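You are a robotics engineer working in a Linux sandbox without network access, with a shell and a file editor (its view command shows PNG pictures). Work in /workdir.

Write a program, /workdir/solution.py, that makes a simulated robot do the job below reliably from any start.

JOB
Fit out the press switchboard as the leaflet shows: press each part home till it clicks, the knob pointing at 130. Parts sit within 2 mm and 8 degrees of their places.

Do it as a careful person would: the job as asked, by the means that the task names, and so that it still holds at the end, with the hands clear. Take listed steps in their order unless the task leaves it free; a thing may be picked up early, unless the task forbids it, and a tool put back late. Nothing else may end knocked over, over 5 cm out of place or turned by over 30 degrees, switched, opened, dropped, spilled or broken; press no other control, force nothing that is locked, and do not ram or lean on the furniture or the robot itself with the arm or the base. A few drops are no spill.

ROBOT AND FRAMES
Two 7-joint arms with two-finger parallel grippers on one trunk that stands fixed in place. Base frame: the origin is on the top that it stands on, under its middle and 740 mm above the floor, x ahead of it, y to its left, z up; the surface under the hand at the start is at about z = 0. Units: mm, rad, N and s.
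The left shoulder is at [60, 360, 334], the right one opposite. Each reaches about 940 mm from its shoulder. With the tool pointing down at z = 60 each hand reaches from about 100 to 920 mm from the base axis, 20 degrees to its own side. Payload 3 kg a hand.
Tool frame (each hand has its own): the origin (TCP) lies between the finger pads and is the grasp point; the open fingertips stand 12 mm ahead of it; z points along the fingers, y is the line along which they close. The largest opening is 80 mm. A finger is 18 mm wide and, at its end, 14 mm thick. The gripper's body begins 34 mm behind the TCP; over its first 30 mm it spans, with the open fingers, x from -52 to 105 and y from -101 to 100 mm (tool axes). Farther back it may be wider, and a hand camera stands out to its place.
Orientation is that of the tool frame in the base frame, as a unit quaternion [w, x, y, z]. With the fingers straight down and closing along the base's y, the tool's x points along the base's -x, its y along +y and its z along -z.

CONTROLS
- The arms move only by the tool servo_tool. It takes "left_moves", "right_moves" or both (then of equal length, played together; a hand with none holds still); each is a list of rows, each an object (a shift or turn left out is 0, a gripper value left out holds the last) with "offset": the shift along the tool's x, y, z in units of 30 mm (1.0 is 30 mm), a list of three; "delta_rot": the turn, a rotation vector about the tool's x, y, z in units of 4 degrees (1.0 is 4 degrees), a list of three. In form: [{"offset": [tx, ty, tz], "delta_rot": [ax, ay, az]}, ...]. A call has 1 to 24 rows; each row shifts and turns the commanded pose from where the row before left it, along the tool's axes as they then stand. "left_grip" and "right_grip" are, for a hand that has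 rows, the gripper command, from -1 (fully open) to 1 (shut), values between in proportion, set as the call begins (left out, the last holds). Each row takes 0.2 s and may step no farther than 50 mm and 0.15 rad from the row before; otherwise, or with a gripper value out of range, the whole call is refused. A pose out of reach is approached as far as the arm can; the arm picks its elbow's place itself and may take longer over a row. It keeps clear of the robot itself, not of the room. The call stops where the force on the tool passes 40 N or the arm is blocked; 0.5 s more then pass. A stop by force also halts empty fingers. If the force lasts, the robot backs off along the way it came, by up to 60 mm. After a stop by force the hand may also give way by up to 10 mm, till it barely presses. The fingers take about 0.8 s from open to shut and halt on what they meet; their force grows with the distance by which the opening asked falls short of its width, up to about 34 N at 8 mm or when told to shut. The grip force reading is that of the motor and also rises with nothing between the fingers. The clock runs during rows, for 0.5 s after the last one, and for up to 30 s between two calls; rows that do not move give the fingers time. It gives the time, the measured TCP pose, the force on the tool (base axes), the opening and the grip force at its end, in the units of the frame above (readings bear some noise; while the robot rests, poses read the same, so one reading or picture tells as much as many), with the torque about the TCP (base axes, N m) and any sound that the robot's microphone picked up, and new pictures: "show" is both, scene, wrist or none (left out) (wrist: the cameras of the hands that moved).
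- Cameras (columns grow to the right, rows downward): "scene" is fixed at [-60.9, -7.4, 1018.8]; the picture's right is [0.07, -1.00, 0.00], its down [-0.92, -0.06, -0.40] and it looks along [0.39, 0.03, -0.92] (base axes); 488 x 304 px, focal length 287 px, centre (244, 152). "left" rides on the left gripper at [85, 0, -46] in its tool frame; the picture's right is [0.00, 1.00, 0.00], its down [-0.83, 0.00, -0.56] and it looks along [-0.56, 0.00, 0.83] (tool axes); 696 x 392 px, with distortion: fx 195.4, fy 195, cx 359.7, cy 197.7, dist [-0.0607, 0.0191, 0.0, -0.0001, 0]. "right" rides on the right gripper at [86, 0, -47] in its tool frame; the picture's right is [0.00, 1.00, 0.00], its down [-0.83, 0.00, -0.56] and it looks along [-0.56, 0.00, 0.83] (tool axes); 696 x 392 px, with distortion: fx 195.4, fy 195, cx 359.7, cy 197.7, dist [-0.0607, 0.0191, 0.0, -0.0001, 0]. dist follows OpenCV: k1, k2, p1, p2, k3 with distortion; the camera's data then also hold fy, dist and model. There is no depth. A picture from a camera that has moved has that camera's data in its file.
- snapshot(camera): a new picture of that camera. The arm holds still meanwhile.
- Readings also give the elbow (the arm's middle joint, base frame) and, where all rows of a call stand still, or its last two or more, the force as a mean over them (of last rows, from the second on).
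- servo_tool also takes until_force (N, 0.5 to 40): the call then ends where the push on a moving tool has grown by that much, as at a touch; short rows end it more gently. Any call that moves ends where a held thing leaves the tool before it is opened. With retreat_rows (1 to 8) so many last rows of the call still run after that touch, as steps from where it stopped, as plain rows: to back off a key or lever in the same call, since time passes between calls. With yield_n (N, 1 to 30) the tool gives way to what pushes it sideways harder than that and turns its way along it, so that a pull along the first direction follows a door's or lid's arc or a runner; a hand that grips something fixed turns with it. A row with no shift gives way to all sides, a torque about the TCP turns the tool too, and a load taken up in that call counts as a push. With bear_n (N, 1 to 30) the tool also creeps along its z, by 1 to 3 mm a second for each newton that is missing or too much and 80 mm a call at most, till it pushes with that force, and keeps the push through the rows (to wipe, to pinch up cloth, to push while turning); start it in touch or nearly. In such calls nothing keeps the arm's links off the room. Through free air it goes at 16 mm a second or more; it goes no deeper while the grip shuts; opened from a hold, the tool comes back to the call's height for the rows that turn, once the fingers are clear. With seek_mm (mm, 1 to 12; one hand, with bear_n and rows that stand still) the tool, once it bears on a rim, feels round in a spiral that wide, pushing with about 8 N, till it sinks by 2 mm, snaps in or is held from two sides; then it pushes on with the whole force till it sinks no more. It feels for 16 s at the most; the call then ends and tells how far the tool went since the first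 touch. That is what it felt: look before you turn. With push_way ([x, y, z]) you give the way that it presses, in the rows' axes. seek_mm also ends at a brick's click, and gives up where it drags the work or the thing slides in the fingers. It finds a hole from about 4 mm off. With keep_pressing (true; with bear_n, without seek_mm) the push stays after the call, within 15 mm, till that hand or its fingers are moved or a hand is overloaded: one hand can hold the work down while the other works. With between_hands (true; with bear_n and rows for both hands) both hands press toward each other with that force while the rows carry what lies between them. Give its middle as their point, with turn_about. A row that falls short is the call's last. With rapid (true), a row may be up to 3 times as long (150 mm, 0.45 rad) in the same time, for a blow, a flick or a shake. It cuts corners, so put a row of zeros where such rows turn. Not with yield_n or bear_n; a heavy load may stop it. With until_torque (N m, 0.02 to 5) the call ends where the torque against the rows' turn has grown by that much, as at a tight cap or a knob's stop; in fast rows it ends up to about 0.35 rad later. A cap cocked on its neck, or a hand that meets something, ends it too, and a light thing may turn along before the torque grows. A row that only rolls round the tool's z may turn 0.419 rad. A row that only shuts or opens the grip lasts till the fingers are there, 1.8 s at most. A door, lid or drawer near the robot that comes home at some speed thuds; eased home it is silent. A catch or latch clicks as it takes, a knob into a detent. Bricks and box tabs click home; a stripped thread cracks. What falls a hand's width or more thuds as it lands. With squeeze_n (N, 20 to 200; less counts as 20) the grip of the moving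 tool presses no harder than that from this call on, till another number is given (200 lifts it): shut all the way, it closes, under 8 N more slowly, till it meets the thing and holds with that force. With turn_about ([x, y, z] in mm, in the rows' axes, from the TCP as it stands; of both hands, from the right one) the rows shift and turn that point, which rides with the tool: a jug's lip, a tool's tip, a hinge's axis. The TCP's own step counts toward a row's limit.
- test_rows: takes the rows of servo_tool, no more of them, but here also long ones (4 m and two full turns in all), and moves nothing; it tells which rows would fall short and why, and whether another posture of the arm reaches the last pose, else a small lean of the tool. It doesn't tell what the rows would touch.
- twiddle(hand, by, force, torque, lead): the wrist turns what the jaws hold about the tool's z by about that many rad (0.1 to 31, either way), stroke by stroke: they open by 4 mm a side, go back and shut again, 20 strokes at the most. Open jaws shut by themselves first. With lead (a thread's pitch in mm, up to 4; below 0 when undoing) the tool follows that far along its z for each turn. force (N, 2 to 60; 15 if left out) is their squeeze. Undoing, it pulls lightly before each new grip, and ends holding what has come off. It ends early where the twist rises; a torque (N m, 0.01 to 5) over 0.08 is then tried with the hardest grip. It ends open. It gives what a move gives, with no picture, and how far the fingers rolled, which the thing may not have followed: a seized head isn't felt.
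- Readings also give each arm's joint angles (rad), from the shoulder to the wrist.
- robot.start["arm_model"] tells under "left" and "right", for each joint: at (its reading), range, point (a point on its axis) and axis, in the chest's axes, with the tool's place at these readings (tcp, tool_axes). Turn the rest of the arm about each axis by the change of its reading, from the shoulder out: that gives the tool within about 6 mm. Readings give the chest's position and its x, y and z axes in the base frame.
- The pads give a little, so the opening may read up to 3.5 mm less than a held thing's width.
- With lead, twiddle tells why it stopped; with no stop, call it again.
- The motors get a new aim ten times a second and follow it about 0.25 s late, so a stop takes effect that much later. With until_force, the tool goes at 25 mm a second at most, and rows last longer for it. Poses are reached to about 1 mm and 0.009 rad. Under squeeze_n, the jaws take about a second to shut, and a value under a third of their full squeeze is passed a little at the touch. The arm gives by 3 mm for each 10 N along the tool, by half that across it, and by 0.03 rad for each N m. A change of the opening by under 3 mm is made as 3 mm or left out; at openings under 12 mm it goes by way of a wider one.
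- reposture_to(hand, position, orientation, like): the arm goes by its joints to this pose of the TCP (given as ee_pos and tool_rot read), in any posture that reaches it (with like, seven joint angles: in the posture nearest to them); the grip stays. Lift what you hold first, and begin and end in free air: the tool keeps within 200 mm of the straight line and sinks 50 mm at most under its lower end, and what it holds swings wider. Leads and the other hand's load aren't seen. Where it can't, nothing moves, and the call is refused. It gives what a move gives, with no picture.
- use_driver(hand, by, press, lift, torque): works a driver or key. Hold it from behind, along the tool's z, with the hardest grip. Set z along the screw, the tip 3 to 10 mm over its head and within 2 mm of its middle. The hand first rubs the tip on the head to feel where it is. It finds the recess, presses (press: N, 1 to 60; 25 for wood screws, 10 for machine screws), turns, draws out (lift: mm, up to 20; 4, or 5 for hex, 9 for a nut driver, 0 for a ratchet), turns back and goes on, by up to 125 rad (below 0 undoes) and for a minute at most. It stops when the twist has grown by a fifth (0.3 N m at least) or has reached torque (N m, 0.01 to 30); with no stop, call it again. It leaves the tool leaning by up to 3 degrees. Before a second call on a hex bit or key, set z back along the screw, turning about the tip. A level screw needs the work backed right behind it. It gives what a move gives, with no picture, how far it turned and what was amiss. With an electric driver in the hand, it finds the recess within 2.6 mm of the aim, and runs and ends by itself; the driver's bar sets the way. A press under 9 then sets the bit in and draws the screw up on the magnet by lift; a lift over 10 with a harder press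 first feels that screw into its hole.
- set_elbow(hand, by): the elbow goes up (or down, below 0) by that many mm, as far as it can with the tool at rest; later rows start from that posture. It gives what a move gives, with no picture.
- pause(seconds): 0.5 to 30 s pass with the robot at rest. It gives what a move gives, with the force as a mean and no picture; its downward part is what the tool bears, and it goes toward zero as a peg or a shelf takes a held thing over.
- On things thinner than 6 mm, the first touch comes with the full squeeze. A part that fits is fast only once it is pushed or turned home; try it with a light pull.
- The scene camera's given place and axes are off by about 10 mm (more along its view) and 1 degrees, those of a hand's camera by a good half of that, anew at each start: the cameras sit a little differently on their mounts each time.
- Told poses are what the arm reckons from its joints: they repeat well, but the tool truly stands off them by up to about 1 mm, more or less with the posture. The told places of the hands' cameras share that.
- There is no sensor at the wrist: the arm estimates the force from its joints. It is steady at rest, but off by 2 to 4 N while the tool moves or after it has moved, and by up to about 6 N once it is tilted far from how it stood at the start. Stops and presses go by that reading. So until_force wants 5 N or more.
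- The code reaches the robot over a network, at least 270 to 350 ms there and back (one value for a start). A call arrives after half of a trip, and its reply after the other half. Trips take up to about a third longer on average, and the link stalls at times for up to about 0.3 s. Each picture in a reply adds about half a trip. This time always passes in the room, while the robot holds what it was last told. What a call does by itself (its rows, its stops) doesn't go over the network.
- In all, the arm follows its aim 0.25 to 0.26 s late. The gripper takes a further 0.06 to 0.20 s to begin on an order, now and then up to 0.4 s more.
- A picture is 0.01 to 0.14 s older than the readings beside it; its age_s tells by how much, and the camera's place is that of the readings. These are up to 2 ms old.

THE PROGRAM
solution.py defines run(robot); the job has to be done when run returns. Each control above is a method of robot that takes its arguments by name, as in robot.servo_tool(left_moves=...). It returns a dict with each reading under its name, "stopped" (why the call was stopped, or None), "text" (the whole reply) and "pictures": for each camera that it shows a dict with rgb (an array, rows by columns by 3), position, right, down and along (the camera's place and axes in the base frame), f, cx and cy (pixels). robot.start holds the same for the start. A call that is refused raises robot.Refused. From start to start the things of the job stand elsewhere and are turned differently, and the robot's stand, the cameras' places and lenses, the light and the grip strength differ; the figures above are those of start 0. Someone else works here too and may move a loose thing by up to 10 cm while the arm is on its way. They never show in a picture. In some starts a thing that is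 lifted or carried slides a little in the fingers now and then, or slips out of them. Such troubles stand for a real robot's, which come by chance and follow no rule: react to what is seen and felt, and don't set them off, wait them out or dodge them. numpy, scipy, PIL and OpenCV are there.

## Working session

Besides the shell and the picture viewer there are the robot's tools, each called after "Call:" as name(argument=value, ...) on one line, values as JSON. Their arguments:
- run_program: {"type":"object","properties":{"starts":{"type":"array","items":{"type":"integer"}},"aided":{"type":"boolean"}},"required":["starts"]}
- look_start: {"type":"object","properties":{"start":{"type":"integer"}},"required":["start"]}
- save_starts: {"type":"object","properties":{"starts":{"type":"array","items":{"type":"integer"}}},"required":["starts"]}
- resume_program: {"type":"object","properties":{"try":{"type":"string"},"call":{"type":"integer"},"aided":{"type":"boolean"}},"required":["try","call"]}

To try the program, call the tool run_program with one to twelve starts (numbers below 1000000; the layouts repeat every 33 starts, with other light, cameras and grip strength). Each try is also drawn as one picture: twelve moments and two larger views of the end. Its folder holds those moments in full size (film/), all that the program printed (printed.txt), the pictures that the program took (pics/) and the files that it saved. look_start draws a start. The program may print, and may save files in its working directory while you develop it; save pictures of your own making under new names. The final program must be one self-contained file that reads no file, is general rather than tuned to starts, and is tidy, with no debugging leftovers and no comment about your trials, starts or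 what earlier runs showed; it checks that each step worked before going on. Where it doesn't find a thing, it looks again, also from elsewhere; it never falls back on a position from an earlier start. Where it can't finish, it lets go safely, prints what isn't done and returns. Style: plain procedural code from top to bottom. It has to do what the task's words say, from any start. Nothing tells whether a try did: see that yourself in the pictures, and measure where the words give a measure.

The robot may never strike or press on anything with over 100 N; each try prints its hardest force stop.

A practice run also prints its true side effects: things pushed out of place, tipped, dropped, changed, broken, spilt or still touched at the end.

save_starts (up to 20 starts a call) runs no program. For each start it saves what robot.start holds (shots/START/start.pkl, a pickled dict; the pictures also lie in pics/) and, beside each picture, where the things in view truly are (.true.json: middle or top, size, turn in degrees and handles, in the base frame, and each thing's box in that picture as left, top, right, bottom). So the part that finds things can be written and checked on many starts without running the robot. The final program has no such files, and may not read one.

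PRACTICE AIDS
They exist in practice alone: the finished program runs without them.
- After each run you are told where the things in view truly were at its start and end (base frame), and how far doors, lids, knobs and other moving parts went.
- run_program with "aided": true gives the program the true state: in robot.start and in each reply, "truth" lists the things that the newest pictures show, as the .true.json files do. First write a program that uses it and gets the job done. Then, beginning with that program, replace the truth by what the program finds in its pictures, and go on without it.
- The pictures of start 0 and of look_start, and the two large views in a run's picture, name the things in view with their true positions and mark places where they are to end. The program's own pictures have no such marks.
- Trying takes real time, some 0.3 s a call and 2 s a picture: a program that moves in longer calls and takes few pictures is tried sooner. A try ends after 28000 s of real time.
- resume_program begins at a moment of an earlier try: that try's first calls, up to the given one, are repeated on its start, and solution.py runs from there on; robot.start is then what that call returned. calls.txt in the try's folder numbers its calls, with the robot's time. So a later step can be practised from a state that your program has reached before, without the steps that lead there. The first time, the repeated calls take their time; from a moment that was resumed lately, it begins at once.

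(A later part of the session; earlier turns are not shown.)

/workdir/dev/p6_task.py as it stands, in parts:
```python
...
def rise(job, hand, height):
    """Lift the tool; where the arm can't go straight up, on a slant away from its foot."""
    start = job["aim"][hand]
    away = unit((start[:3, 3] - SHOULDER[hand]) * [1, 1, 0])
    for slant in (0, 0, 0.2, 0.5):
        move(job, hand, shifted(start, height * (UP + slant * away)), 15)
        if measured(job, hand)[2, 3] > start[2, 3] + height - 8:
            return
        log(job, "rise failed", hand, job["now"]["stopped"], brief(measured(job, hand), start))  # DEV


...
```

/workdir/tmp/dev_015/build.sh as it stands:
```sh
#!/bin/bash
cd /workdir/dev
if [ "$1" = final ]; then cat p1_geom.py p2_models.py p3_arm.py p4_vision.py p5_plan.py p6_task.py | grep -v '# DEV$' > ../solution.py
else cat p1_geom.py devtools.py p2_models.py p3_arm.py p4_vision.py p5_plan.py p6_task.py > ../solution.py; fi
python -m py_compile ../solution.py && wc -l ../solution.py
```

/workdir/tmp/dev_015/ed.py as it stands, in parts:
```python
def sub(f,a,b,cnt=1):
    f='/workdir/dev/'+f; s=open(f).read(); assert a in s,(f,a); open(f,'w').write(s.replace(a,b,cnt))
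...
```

```bash
cd /workdir; cat dev/p2_models.py dev/p5_plan.py
```

```text
# ---------------------------------------------------------------- shapes

def solid(points, colour):
    """A convex solid of one colour."""
    hull = ConvexHull(points)
    points = np.asarray(points, float)[hull.vertices]
    middle = (points.min(0) + points.max(0)) / 2
    return {"points": points, "planes": np.unique(hull.equations.round(5), axis=0), "colour": colour,
            "middle": middle, "radius": np.linalg.norm(points - middle, axis=1).max()}


def box(x, y, z0, z1, colour, at=(0, 0), edge=0.0):
    """A box of x by y between two heights, its edges rounded by edge."""
    core = lattice((edge - x / 2, x / 2 - edge), (edge - y / 2, y / 2 - edge), (z0 + edge, z1 - edge))
    bulge = unit([way for way in lattice(*[(-1, 0, 1)] * 3) if way.any()]) * edge * 1.03
    return solid((core[:, None] + bulge).reshape(-1, 3) + [*at, 0], colour)


def prism(outline, z0, z1, colour, at=(0, 0)):
    return solid([[x + at[0], y + at[1], z] for x, y in outline for z in (z0, z1)], colour)


def lathe(profile, colour, at=(0, 0), sides=24):
    """A round solid from (diameter, height) pairs."""
    angles = np.arange(sides) * 2 * np.pi / sides
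    grow = 2 / (1 + np.cos(np.pi / sides))
    return solid([[at[0] + grow * d / 2 * np.cos(a), at[1] + grow * d / 2 * np.sin(a), z]
                  for d, z in profile for a in angles], colour)


def bevelled(x, y, cut=3.5):
    return [(sx * (x / 2 - a), sy * (y / 2 - cut + a)) for sx in (-1, 1) for sy in (-1, 1) for a in (0, cut)]


def pins(places):
    return [lathe([(3.6, 0), (3.6, -10), (2.4, -11)], "brass", at, 8) for at in places]


def lamp(colour):
    return [lathe([(22, 0), (20.3, 13.5), (18, 16.5), (13, 18)], colour), lathe([(12.2, 0), (12.2, -9.5), (10, -11)], "brass")]


# Each part in its own frame: the origin on the face that it sits on, the axes those of the switchboard.
RELAY_PINS, TIMER_PINS = [(10, 8), (10, -8), (-10, 0)], [(12, 13), (12, -13), (-12, 6), (-12, -6)]
SHAPES = {
    "fuse": [box(60, 24, 0, 8, "white", edge=1.5), box(44, 14.4, 5, 26, "white", edge=2.5)]
    + [box(9.6, 2.2, -11, 0, "brass", (x, 0), 0.6) for x in (-19, 19)],
    "relay": [box(36, 30, 0, 42, "orange", edge=2), prism([(10.5, 0), (-8.5, 9), (-8.5, -9)], 41.5, 42.4, "white"),
              box(0.7, 24, 15, 27, "label", (-17.9, 0))] + pins(RELAY_PINS),
    "timer": [box(44, 44, 0, 56, "blue", edge=2), lathe([(33, 55.5), (33, 56.3)], "white"),
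              prism([(15.7, 0), (-0.8, 2.9), (-0.8, -2.9)], 56, 56.5, "red"), box(0.7, 36, 22, 34, "label", (-21.9, 0))]
    + pins(TIMER_PINS),
    "red lamp": lamp("red"),
    "green lamp": lamp("green"),
    "knob": [lathe([(32, 0.2), (32, 12), (30, 18.5), (28, 19.7)], "black"), lathe([(27, 19), (27, 20)], "face"),
             lathe([(31, 0), (31, 1)], "face"), box(11.7, 2.6, 19, 20.3, "white", (7.8, 0)),
             lathe([(6.6, -0.1), (6.6, 1)], "hole", sides=12)],
    "cover": [box(29, 59, 0, 22, "yellow", edge=0.6)]}
ROUND = ("red lamp", "green lamp", "knob")
HULLS = {kind: solid(np.vstack([shape["points"] for shape in shapes]), None) for kind, shapes in SHAPES.items()}
# How each part shows from afar: its hue, the height of its middle and its area.
LOOKS = {"fuse": ("grey", 21, 1150), "relay": ("orange", 25, 1650), "timer": ("blue", 34, 2400),
         "red lamp": ("red", 18, 350), "green lamp": ("green", 18, 400), "knob": ("grey", 17, 520),
         "cover": ("yellow", 23, 1900)}
# The directions, in a part's own frame, that point down when it lies on a flat top.
SIDES = [(1, 0, 0), (-1, 0, 0), (0, 1, 0), (0, -1, 0)]
RESTS = {"fuse": [(0, 0.961, 0.276), (0, -0.961, 0.276), (0, 0, 1)], "relay": SIDES + [(0, 0, 1)],
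         "timer": SIDES + [(0, 0, 1), (0, 0, -1)], "red lamp": [(0.998, 0, 0.07), (0, 0, 1)],
         "green lamp": [(0.998, 0, 0.07), (0, 0, 1)], "knob": [(1, 0, 0), (0, 0, 1), (0, 0, -1)],
         "cover": SIDES + [(0, 0, 1), (0, 0, -1)]}

# The switchboard's frame lies on the table under its middle. The seats stand in the leaflet's order.
SEATS = [("fuse", (40, 62, 66)), ("fuse", (40, 112, 66)), ("relay", (45, -10, 66)), ("timer", (45, -92, 66)),
         ("red lamp", (-48, 112, 65)), ("green lamp", (-48, 62, 65)), ("knob", (-52, -10, 55)),
         ("cover", (-52, -92, 52))]
MAT_TOP, STAND_TOP, PANEL_TOP, SOCKET_TOP = 12.0, 26.0, 52.0, 66.0
STANDS = [(36, 30, (60, 300)), (44, 44, (60, 210)), (64, 26, (-55, 205)), (64, 26, (-55, 270)),
          (24, 24, (-65, -200)), (24, 24, (-65, -260))]
SLOTS = [(40 + x, y) for y in (62, 112) for x in (-19, 19)]
HOLES = [(45 + x, y - 10) for x, y in RELAY_PINS] + [(45 + x, y - 92) for x, y in TIMER_PINS]
PANEL = box(190, 280, MAT_TOP - 1, PANEL_TOP, "panel", edge=3)
FITTINGS = ([prism(bevelled(68, 28), PANEL_TOP, SOCKET_TOP, "white", (40, y)) for y in (62, 112)]
            + [prism(bevelled(42, 36), PANEL_TOP, SOCKET_TOP, "brown", (45, -10)),
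               prism(bevelled(50, 50), PANEL_TOP, SOCKET_TOP, "brown", (45, -92)),
               box(21.5, 50, PANEL_TOP, 66, "white", (-52, -92), 1),
               lathe([(6, PANEL_TOP), (6, 64.5)], "brass", (-52, -10))]
            + [lathe([(24, PANEL_TOP), (24, 65)], "panel", (-48, y)) for y in (62, 112)])
MARKS = ([box(10.5, 3, 65.5, 66.1, "hole", at) for at in SLOTS]
         + [lathe([(4, 65.5), (4, 66.1)], "hole", at, 10) for at in HOLES]
         + [lathe([(13.6, 64.5), (13.6, 65.4)], "hole", (-48, y)) for y in (62, 112)]
         + [lathe([(15.6, PANEL_TOP), (15.6, 54.2)], "brass", (-52, -10))]
         + [lathe([(8.2, 66), (8.2, 67.6)], "brass", (-52, y - 92), 12) for y in (-16, 0, 16)])
SWITCHBOARD = [PANEL] + FITTINGS + MARKS
UNDERLAY = [box(280, 760, 0, MAT_TOP, "mat")] + [box(x, y, MAT_TOP, STAND_TOP, "wood", at) for x, y, at in STANDS]
LEAFLET = solid(carry(pose([142, 0, 0], about(1, np.radians(27))), lattice((0, 5), (-480, 60), (0, 300))), "label")
TRAY = (-158, 490, 0), (188, 835, 41)
SHORTS = [((190, 205, 0), (380, 245, 48)), ((150, 242, 0), (380, 290, 74)), ((147, 285, 0), (380, 350, 90)),
          ((166, 345, 0), (380, 405, 96)), ((198, 345, 0), (380, 465, 120))]


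def middle_of(kind, at):
    return carry(at, HULLS[kind]["middle"])


def rest_ways(kind, down):
    """The part's resting directions; those of a round part turned toward a given one."""
    spin = about(2, np.arctan2(down[1], down[0]) if kind in ROUND else 0.0)
    return unit(RESTS[kind]) @ spin.T


def ground_under(board, place):
    on_mat = np.all(np.abs(carry(inverse(board), place)[:2]) < [140, 380])
    return carry(board, carry(inverse(board), place) * [1, 1, 0] + [0, 0, MAT_TOP * on_mat])[2]


def laid(kind, rot, down, place, ground):
    """The pose nearest to rot in which a direction of the part points down, its middle over a place on the ground."""
    rot = Rotation.align_vectors([-UP], [rot @ down])[0].as_matrix() @ rot
    origin = place - rot @ HULLS[kind]["middle"]
    return pose([origin[0], origin[1], ground + (HULLS[kind]["points"] @ down).max()], rot)


def bounds(shape, frame):
    return block(shape["points"].min(0), shape["points"].max(0), frame)


def part_blocks(kind, at):
    return [bounds(shape, at) for shape in SHAPES[kind] if np.ptp(shape["points"], axis=0).min() > 1.5]


def obstacles(job, without=None, give=0):
    """Blocks for the bench, the camera's post, the wall with its shelf and all that stands on the bench.

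    The shorts, being soft, may be taken to give way by some mm.
    """
    blocks = [block([-300, -1500, -60], [900, 1500, 0]), block([-110, -45, 0], [85, 45, 120]),
              block([-200, -25, 0], [10, 35, 1100])]
    if job["board"] is None:
        return blocks + [block([150, -1500, 0], [900, 1500, 130]), block([540, -1500, 0], [900, 1500, 270]),
                         block([670, -1500, 0], [900, 1500, 900]), block([360, -1500, 665], [900, 1500, 900])]
    board = job["board"]
    blocks += [block([355, -1500, 0], [500, 1500, 1200], board), block([50, -510, 665], [400, 510, 1000], board),
               block([-900, -1500, 0], [500, -1150, 1200], board)]
    bracket = board @ pose([150, 0, 667], about(1, np.radians(35)))
    blocks += [block([0, y - 30, -10], [280, y + 30, 100], bracket) for y in (-378, 378)]
    blocks += [bounds(shape, board) for shape in UNDERLAY + [PANEL] + FITTINGS]
    leaflet = board @ pose([142, 0, 0], about(1, np.radians(27)))
    blocks += [block([0, -480, 0], [60, 60, 300], leaflet), block(*TRAY, board)]
    blocks += [block(np.add(low, [give, 0, 0]), high - give * UP, board) for low, high in SHORTS]
    for part in job["parts"]:
        if part is not without and part["pose"] is not None:
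            blocks += part_blocks(part["kind"], part["pose"])
    return blocks


def airspace(job):
    """The obstacles for moves through the air: also a layer in which a loose part might lie anywhere."""
    return obstacles(job) + [block([-300, -1500, -60], [900, 1500, 75])]


# ---------------------------------------------------------------- choosing grips

# Where a part can be taken: the axis along which the jaws close and two corners of what lies between them.
LAMP_GRIPS = [(1, (-4, -10.7, 0), (4, 10.7, 14)), (2, (-4.5, -4.5, -11), (4.5, 4.5, 18))]
GRIPS = {"fuse": [(0, (-22, -6.5, 8), (22, 6.5, 25)), (0, (-30, -11, 0), (30, 11, 8)), (1, (-20, -7.2, 8), (20, 7.2, 25)),
                  (1, (-28, -12, 0), (28, 12, 8)), (2, (-12, -6.5, 0), (12, 6.5, 26))],
         "relay": [(0, (-18, -13, 2), (18, 13, 40)), (1, (-16, -15, 2), (16, 15, 40))]
         + [(2, (x - 4, y - 4, -11), (x + 4, y + 4, 42)) for x, y in RELAY_PINS],
         "timer": [(0, (-22, -20, 2), (22, 20, 54)), (1, (-20, -22, 2), (20, 22, 54))]
         + [(2, (x - 4, y - 4, -11), (x + 4, y + 4, 56)) for x, y in TIMER_PINS],
         "red lamp": LAMP_GRIPS, "green lamp": LAMP_GRIPS,
         "knob": [(1, (-4, -16, 0), (4, 16, 16)), (2, (-10, -10, 0), (10, 10, 20))],
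         "cover": [(0, (-14.5, -29, 0), (14.5, 29, 22)), (1, (-14, -29.5, 0), (14, 29.5, 22))]}
# A grasp: the tool's pose in the part's frame and at the pick, the width held, the opening that clears the whole
# part, and a number shared by the grasps that differ by a shift alone.
GRASP = np.dtype([("tool", float, (4, 4)), ("pick", float, (4, 4)), ("width", float), ("spread", float),
                  ("cost", float), ("family", int)])
FLOOR = [block([-500, -500, -50], [500, 500, 0])]
LIFT, HOVER = 85.0, 45.0


@functools.cache
def grasp_table(kind):
    """All ways to hold a part; they cost less the more of the pads bears on it and the nearer to its middle."""
    cells, points, found = lattice(np.arange(-8.5, 9), [0], np.arange(-8.5, 9)), HULLS[kind]["points"], []
    for axis, low, high in GRIPS[kind]:
        middle, half, face = np.add(low, high) / 2, np.subtract(high, low) / 2, np.arange(3) != axis
        closing, across = np.eye(3)[axis], np.eye(3)[face]
        centres = middle + lattice(*(np.linspace(-h - 3, h + 3, 11 + 2 * (h > 6)) for h in half[face])) @ across
        in_the_way = [shape["points"] for shape in SHAPES[kind]
                      if np.abs(shape["points"][:, axis] - middle[axis]).max() > half[axis] + 2]
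        spread = min(80, 2 * np.abs(points[:, axis] - middle[axis]).max() + 11)
        for lean, roll in itertools.product(np.radians(np.arange(0, 360, 4)), (1, -1)):
            ahead = [np.sin(lean), -np.cos(lean)] @ across
            rot = np.column_stack([np.cross(roll * closing, ahead), roll * closing, ahead])
            spots = centres[:, None] + cells @ rot.T
            touch = np.all(np.abs(spots - middle) < half, axis=2)
            area = np.maximum(touch.sum(1), 1)
            off = (spots * touch[..., None]).sum(1) / area[:, None] - SHAPES[kind][0]["middle"]
            good = (area > 58) & ((centres - 3 * ahead) @ ahead - (points @ ahead).min() < 28)
            for solid_points in in_the_way:
                over = (spots > solid_points.min(0) - 1.5) & (spots < solid_points.max(0) + 1.5)
                good &= ~over[..., face].all(2).any(1)
            grasps = np.zeros(good.sum(), GRASP)
            grasps["tool"] = pose(rot=rot)
            grasps["tool"][:, :3, 3] = centres[good] - 3 * ahead
            grasps["cost"] = (110 / area + np.abs(off) @ (face / [6, 6, 30]))[good] + (axis == 2)
            grasps["width"], grasps["spread"], grasps["family"] = 2 * half[axis], spread, len(found)
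            found.append(grasps)
    return np.concatenate(found)


def tightness(tools, widths, spreads, blocks):
    """How little room the hand has at each of some tool poses; infinite where it might touch something."""
    costs = np.full(len(tools), np.inf)
    downward = (tools[:, 2, 2] < -0.15) & (np.abs(tools[:, 2, 1]) < 0.55)
    for width, spread in set(zip(widths[downward], spreads[downward])):
        which = np.nonzero(downward & (widths == width) & (spreads == spread))[0]
        shut, body = hand_points(width)
        fingers = np.vstack([shut, hand_points(spread)[0]])
        costs[which] = 0
        for points, least, enough, weight in ((fingers[::19], 1.3, 2, 0), (body[::13], 4, 5, 0), (fingers, 1.3, 4, 1), (body, 4, 14, 1)):
            if len(which):
                placed = points @ tools[which, :3, :3].transpose(0, 2, 1) + tools[which, None, :3, 3]
                room = clearance(placed, blocks, far=enough)
                costs[which] += np.where(room > least, weight * ((enough - room) / (enough - least)) ** 2, np.inf)
                which = which[room > least]
    return costs


def cheapest(grasps, extra):
    """The grasps that remain possible once a cost is added to each, the cheapest first."""
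    grasps = grasps[np.isfinite(extra)]
    grasps["cost"] += extra[np.isfinite(extra)]
    return grasps[np.argsort(grasps["cost"])]


def distinct(grasps):
    return grasps[np.sort(np.unique(grasps["family"], return_index=True)[1])]


def pickings(kind, at, blocks):
    """The grasps that can take a part where it lies. Round parts are taken from any side, and jaws that would
    have to close on a slant may also close on the level."""
    spins = [0.0]
    if kind in ROUND:
        spins = np.arctan2(-at[2, 1], -at[2, 0]) + np.arange(6 if abs(at[2, 2]) > 0.7 else 1) * np.pi / 6
    found, middle = [], middle_of(kind, at)
    for spin, axis in itertools.product(spins, range(3)):
        frame, table = at @ pose(rot=about(2, spin)), grasp_table(kind)
        closing = frame[:3, axis]
        slant = np.arcsin(np.clip(closing[2], -1, 1))
        for righted in ([] if abs(slant) > 0.6 else [0] if abs(slant) < 0.1 else [0, 1]):
            stance = nudged(frame, np.append([0, 0, 0], righted * slant * unit(np.cross(UP, closing))), middle)
            grasps = table[(np.abs(table["tool"][:, axis, 1]) > 0.5) & (table["tool"][:, :3, 2] @ stance[2, :3] < -0.15)]
            grasps["pick"], grasps["tool"] = stance @ grasps["tool"], pose(rot=about(2, spin)) @ grasps["tool"]
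            grasps["family"] += 10000 * len(found)
            grasps["cost"] += 2 * righted
            found.append(grasps)
    grasps = np.concatenate(found)
    return cheapest(grasps, tightness(grasps["pick"], grasps["width"], grasps["spread"], blocks))


def puttings(grasps, target, blocks, seated):
    """Those of some grasps that can also let go of the part at a target; upright ones cost less."""
    tools = target @ grasps["tool"]
    spreads = grasps["width"] + 8 if seated else grasps["spread"]
    return cheapest(grasps, tightness(tools, grasps["width"], spreads, blocks) + (1 + tools[:, 2, 2]) * (3 if seated else 1))


def ways_down(job, hand, tool, height, blocks):
    """The postures from which an arm can come down on a tool pose from a height, and how hard that is in each."""
    key = hand, height, *(tool[:3] * [20, 20, 20, 0.1]).round().ravel()
    if key not in job["ways"]:
        failures = sum(arm == hand and np.all(np.less(gap(at, tool), (15, 0.3))) for arm, at in job["failed"])
        joints, costs = rated_postures(hand, [shifted(tool, height * UP), tool], blocks)
        easy = costs < costs.min(initial=np.inf) + 5
        job["ways"][key] = joints[easy], costs[easy] / 2 + 4 * failures
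    return job["ways"][key]


def easiest_leg(job, legs, blocks, hands, seated, worst=np.inf):
    """Of some (cost, grasp, pick, target), the one that an arm does most easily; None if there is none below worst."""
    best = None
    for (cost, grasp, pick, target), hand in itertools.product(sorted(legs, key=lambda leg: leg[0]), hands):
        if cost >= worst:
            break
        ends, end_costs = ways_down(job, hand, target @ grasp["tool"], HOVER if seated else LIFT, blocks)
        if cost + end_costs.min(initial=np.inf) >= worst:
            continue
        starts, start_costs = (ends, np.zeros(len(ends))) if pick is None else ways_down(job, hand, pick, LIFT, blocks)
        sweeps = np.linalg.norm((starts[:, None] - ends) * [0.7, 1, 0.7, 1, 1, 1, 0.5], axis=2)
        costs = cost + start_costs[:, None] + end_costs + 0.8 * np.maximum(0, sweeps - 1.5)
        if costs.min(initial=np.inf) < worst:
            worst, (i, j) = costs.min(), np.unravel_index(costs.argmin(), costs.shape)
            best = {"hand": hand, "grasp": grasp, "pick": pick, "target": target, "postures": (starts[i], ends[j]),
                    "cost": worst, "seated": seated}
    return best


def seat_poses(job, kind):
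    """The poses in which a part fits the next free seat of its kind."""
    seat = next(seat for wanted, seat in job["to do"] if wanted == kind)
    count = {"fuse": 2, "cover": 2, "red lamp": 20, "green lamp": 20}.get(kind, 1)
    return [job["board"] @ pose(seat, about(2, 2 * np.pi * k / count)) for k in range(count)]


def seating_legs(job, kind, grasps, blocks):
    """The ways to seat a part in some grasps; the knob is best held so that the camera sees its pointer."""
    if kind == "knob":
        facing = unit((grasps["tool"] @ CAMERA)[:, :3, 3] - 20 * UP)[:, 2]
        grasps = cheapest(grasps, 10 * np.maximum(0, 0.6 - facing))
    return [(grasp["cost"], grasp, grasp["pick"], target) for target in seat_poses(job, kind)
            for grasp in distinct(puttings(grasps, target, blocks, True))]


def standing(blocks):
    """The blocks that rise above the mat."""
    return [(frame, half) for frame, half in blocks if frame[2, 3] + np.abs(frame[2, :3]) @ half > MAT_TOP + 5]


def free_spots(job, kind, blocks):
    """Roomy places on the mat or the bench, well off the mat's edge and the arms' feet, some in easy reach of each arm."""
    places = lattice(np.arange(-240, 101, 20), np.arange(-440, 461, 20), [0])
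    beyond = (np.abs(places[:, :2]) - [140, 380]).max(1)
    places[:, 2] = MAT_TOP * (beyond < 0)
    places = carry(job["board"], places[np.abs(beyond) > HULLS[kind]["radius"] + 25 * (beyond > 0) + 5])
    room = clearance(places[:, None] + 10 * UP, standing(blocks) + job["reserved"], far=130)
    distances = [np.linalg.norm((places - SHOULDER[hand])[:, :2], axis=1) for hand in HANDS]
    usable, spots = (room > HULLS[kind]["radius"] + 10) & (np.minimum(*distances) > 245), []
    for distance in distances:
        merit = np.where(usable, room - np.maximum(0, np.abs(distance - 440) - 120), -np.inf)
        for _ in range(6):
            best = merit.argmax()
            spots += [places[best]] * bool(merit[best] > -300 and not any((places[best] == spot).all() for spot in spots))
            merit[np.linalg.norm(places - places[best], axis=1) < 90] = -np.inf
    return spots


def carrying_cost(job, *places):
    """A cost for the length of a way, and more for its stretch over the switchboard."""
    way = carry(inverse(job["board"]), np.linspace(places[:-1], places[1:], 20))
    over = np.all(np.abs(way[..., :2]) < [115, 160], axis=2).mean(0)
    return np.linalg.norm(np.diff(places, axis=0), axis=1) @ (0.0007 + 0.003 * over)


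def layings(job, kind, grasps, way, down, blocks, hands):
    """For a part that is to rest on way instead of down: its pose on the floor, the pose to let go in, some grasps.

    Where the hand can't turn it all the way, it is left to tip over by the rest.
    """
    flat = laid(kind, np.eye(3), way, np.zeros(3), 0.0)
    for lowest in unit([way, way.round(), way + 0.2 * down, way + 0.4 * down]):
        release = laid(kind, flat[:3, :3], lowest, np.zeros(3), 0.0)
        found = (grasp for grasp in distinct(puttings(grasps, release, FLOOR, False))
                 if any((ways_down(job, hand, grasp["pick"], LIFT, blocks)[1] < 6).any() for hand in hands))
        found = [grasp for k, grasp in zip(range(37), found) if k in (0, 1, 2, 3, 6, 10, 16, 24, 36)]
        if found or way @ down < -0.5:
            break
    found = np.array(found, GRASP)
    found["cost"] += 5 * gap(flat, release)[1]
    return flat, release, found


def best_laying(job, part, grasps, blocks, hands, worst):
    """The leg that lays the part down where it is best taken to its seat from, or else on another face or spot."""
    kind, down = part["kind"], -part["pose"][2, :3]
    moves = np.array([pose(spot, about(2, yaw)) for spot in free_spots(job, kind, blocks) for yaw in np.arange(12) * np.pi / 6])
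    here, seat = part["pose"][:3, 3], seat_poses(job, kind)[0][:3, 3]
    detours = np.array([carrying_cost(job, here, at[:3, 3], seat) for at in moves]) - carrying_cost(job, here, seat)
    options = []
    for way in rest_ways(kind, down):
        flat, release, firsts = layings(job, kind, grasps, way, down, blocks, hands)
        if not len(firsts):
            continue
        onward, seconds = seating_legs(job, kind, pickings(kind, flat, FLOOR), blocks), []
        for hand in job["hands"]:
            legs = [(cost, grasp, None, target) for cost, grasp, _, target in onward]
            for _ in range(3):
                leg = easiest_leg(job, legs, blocks, [hand], True)
                seconds += [leg] * bool(leg)
                legs = [other_leg for other_leg in legs if leg and other_leg[1]["family"] != leg["grasp"]["family"]]
        both = np.concatenate([firsts, np.array([leg["grasp"] for leg in seconds], GRASP)])
        tools = [release @ grasp["tool"] for grasp in firsts] + [flat @ leg["grasp"]["tool"] for leg in seconds]
        extra = np.array([tightness(moves @ tool, np.full(len(moves), grasp["width"]), np.full(len(moves), grasp["spread"]), blocks)
                          - tightness(tool[None], grasp["width"][None], grasp["spread"][None], FLOOR) for tool, grasp in zip(tools, both)]).T
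        extra[:, :len(firsts)] += detours[:, None]
        for at, costs in zip(moves, extra + both["cost"]):
            there = [(cost, grasp, grasp["pick"], at @ release) for cost, grasp in zip(costs, firsts)]
            onward = [(cost, leg["grasp"], at @ flat @ leg["grasp"]["tool"], leg["target"]) for cost, leg in zip(costs[len(firsts):], seconds)]
            stuck = 18 + 4 * (way @ down > 0.9)
            options.append((costs[:len(firsts)].min() + costs[len(firsts):].min(initial=stuck), there, onward, stuck))
    best, weighed = None, 0
    for least, there, onward, stuck in sorted(options, key=lambda option: option[0]):
        weighed += best is not None
        if least >= worst or (weighed > 150 and best["onward"]):
            break
        second = easiest_leg(job, onward, blocks, job["hands"], True, worst - min(leg[0] for leg in there))
        rest = second["cost"] if second else stuck
        first = easiest_leg(job, there, blocks, hands, False, worst - rest)
        if first:
            worst = first["cost"] + rest
            best = {**first, "cost": worst, "onward": second}
    return best


def plan_leg(job, part, grasps=None, hands=None, may_seat=True):
    """What to do next with a part, or with one that a hand holds in a given grasp: seat it, or lay it down anew."""
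    blocks, hands, job["ways"] = obstacles(job, part), hands or job["hands"], {}
    for give in (0, 20, 45):
        if grasps is None or not len(grasps):
            grasps = pickings(part["kind"], part["pose"], obstacles(job, part, give))
    due = may_seat and part["kind"] == job["to do"][0][0]
    direct = easiest_leg(job, seating_legs(job, part["kind"], grasps, blocks), blocks, hands, True) if due else None
    if cost_of(direct) < 7:
        return direct
    return best_laying(job, part, grasps, blocks, hands, cost_of(direct)) or direct


def cost_of(leg):
    return leg["cost"] if leg else np.inf


def loose_parts(job):
    return [part for part in job["parts"] if part["pose"] is not None and not part["seated"]]


def in_the_way(job, part, worst):
    """The loose parts that block a much easier plan for a part; the room that this plan needs is kept free."""
    wish = plan_leg({**job, "parts": [thing for thing in job["parts"] if thing["seated"]]}, part)
    if cost_of(wish) + 3 >= worst:
        return []
    last = wish.get("onward") or wish
    tools, grasps = np.array([wish["pick"], last["target"] @ last["grasp"]["tool"]]), np.array([wish["grasp"], last["grasp"]], GRASP)
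    job["reserved"] += [block([-52, -102, -116], [108, 102, 12], tool @ pose(40 * UP * k)) for tool in tools for k in (0, -1)]
    costs = [(tightness(tools, grasps["width"], grasps["spread"], part_blocks(thing["kind"], thing["pose"])).sum(), thing)
             for thing in loose_parts(job) if thing is not part]
    return [thing for cost, thing in costs if cost > 1]


def next_leg(job, kind):
    """The part to take next, with its leg: one of this kind, or one that is in its way."""
    wanted = [part for part in loose_parts(job) if part["kind"] == kind]
    plans = [(part, plan_leg(job, part)) for part in wanted]
    log(job, "plans", kind, [describe(job, leg) for _, leg in plans])  # DEV
    best = min(plans, key=lambda plan: cost_of(plan[1]), default=(None, None))
    for part in wanted if cost_of(best[1]) > 9 else []:
        for blocker in in_the_way(job, part, cost_of(best[1])):
            leg = plan_leg(job, blocker)
            log(job, "clearing", blocker["kind"], describe(job, leg))  # DEV
            if leg:
                return blocker, leg
    return best
```

```bash
cd /workdir/dev; python - <<'E'
from ed import *
sub('p6_task.py','> start[2, 3] + height - 8:','> start[2, 3] + height - 15:')
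E
./build.sh; cat ed.py sum.py res.py lib.py; ls ../runs | tail -30 | tr '\n' ' '
```

```text
1798 ../solution.py
def sub(f,a,b,cnt=1):
    f='/workdir/dev/'+f; s=open(f).read(); assert a in s,(f,a); open(f,'w').write(s.replace(a,b,cnt))
def between(f,a,b,new):
    f='/workdir/dev/'+f; s=open(f).read(); i=s.index(a); j=s.index(b,i) if b else len(s); open(f,'w').write(s[:i]+new+s[j:])
"""sum.py NNN: short account of the unusual events in a batch of runs"""
import sys,glob,re
pat=sys.argv[2] if len(sys.argv)>2 else r"gave up|SLID|replan|no path|glide failed|swing stopped|passed its limit|'none'|plans \w+( lamp)? \[\]|clearing|pushing|left the tool|Traceback|stuck"
for f in sorted(glob.glob('/workdir/runs/%s_*/log.txt'%sys.argv[1]),key=lambda f:int(re.search(r'start(\d+)',f).group(1))):
    L=open(f).read().splitlines()
    print('==',f.split('/')[-2],'picks',sum('lifted' in l for l in L),'inserts',sum('at lead' in l for l in L),'presses',sum('pressed' in l for l in L),'refused',sum('refused' in l for l in L),L[-1].split(']')[0]+']',open(f.replace('log.txt','printed.txt')).read().strip()[-70:])
    for l in [l for l in L if re.search(pat,l)][:12]: print('   ',' '.join(l.replace('array(','').split())[:170])
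"""res.py run view [script]: write a solution.py that goes on from that view (prints the call to resume at)"""
import sys,os,base64,subprocess; sys.path.insert(0,'/workdir/dev')
from lib import *
run,v=sys.argv[1],int(sys.argv[2])
view,job=stream(run)[v]
calls=[l.split()[0] for l in open('/workdir/runs/%s/calls.txt'%run) if 'snapshot' in l]
state={k:job[k] for k in ("board","mount","shift","held","aim","camera to tool","to do","parts")}
state["to do"]=list(state["to do"]); state['count']=v
subprocess.run('/workdir/dev/build.sh',stdout=subprocess.DEVNULL)
body=open(sys.argv[3]).read() if len(sys.argv)>3 else '''
def go(job):
    to_do = job["to do"]
    while to_do and fit_part(job, to_do[0][0]) and len(to_do) > %s:
        to_do.pop(0)
    print("left:", [kind for kind, _ in to_do])
'''%os.environ.get('KEEP','0')
open('/workdir/solution.py','a').write('''
import base64
%s
def run(robot):
    job = {"robot": robot, "now": robot.start, "heard": [], "failed": [], "hands": HANDS, "reserved": [], "ways": {}}
    job.update(pickle.loads(base64.b64decode(%r)))
    go(job)
'''%(body,base64.b64encode(pickle.dumps(state))))
print(run,'call',calls[v-1])
import sys; sys.path.insert(0,'/workdir/dev')
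from data import *
import time,re
globals().update(NS:=code('p1_geom','devtools','p2_models','p3_arm','p4_vision','p5_plan','p6_task'))
np.set_printoptions(precision=2,suppress=True,linewidth=170)
NS['log']=lambda job,*w: print(*w)
def stream(run):
    out=[None]
    with open(glob.glob('/workdir/runs/'+run)[0]+'/views.pkl','rb') as f:
        while True:
            try: v,j=pickle.load(f)
            except EOFError: return out
            v['rgb']=v['rgb'].astype(np.float32); j.update(reserved=[],failed=[],hands=HANDS,heard=[],ways={}); out.append((v,j))
def pic(v,text=''):
    im=(255*(v['rgb']/255)**0.8).astype(np.uint8); cv2.putText(im,text,(3,16),0,.55,(255,255,0),1); return im
def overlay(job,view,shapes,frame,others,half=None,sc=2,reach=2,at=None,text=''):
    cam=camera_of(job,view); e=outline(view,cam,shapes,frame,others,2.5)
    im=(255*(view['rgb']/255)**0.75).astype(np.uint8); o=np.zeros(2)
    if half:
        c=np.round(project(view,cam,frame[:3,3] if at is None else at)); o=c-half
        im=cv2.getRectSubPix(im,(2*half+1,2*half+1),(float(c[0]),float(c[1])))
    im=cv2.resize(im,None,fx=sc,fy=sc,interpolation=cv2.INTER_CUBIC)
    if len(e['points']):
        off,cl=find_edges(view,e,reach)
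        for p,a,b in zip(e['pixels'],off,cl):
            q=np.round((p-o+.5)*sc-.5).astype(int)
            cv2.circle(im,(int(q[0]),int(q[1])),1,(0,255,255) if abs(a)<0.7 and b>.25 else (255,0,255),-1)
    cv2.putText(im,text,(2,12),0,0.42,(255,255,0),1)
    return im
015_start9 016_start10 017_start10 018_start0 018_start11 018_start12 018_start13 018_start14 018_start15 018_start18 018_start19 018_start20 018_start21 018_start3 018_start9 019_start18 019_start22 019_start23 019_start24 019_start25 019_start26 019_start27 019_start28 019_start29 019_start30 019_start31 019_start32 020_start22 021_start30 022_start11 
```

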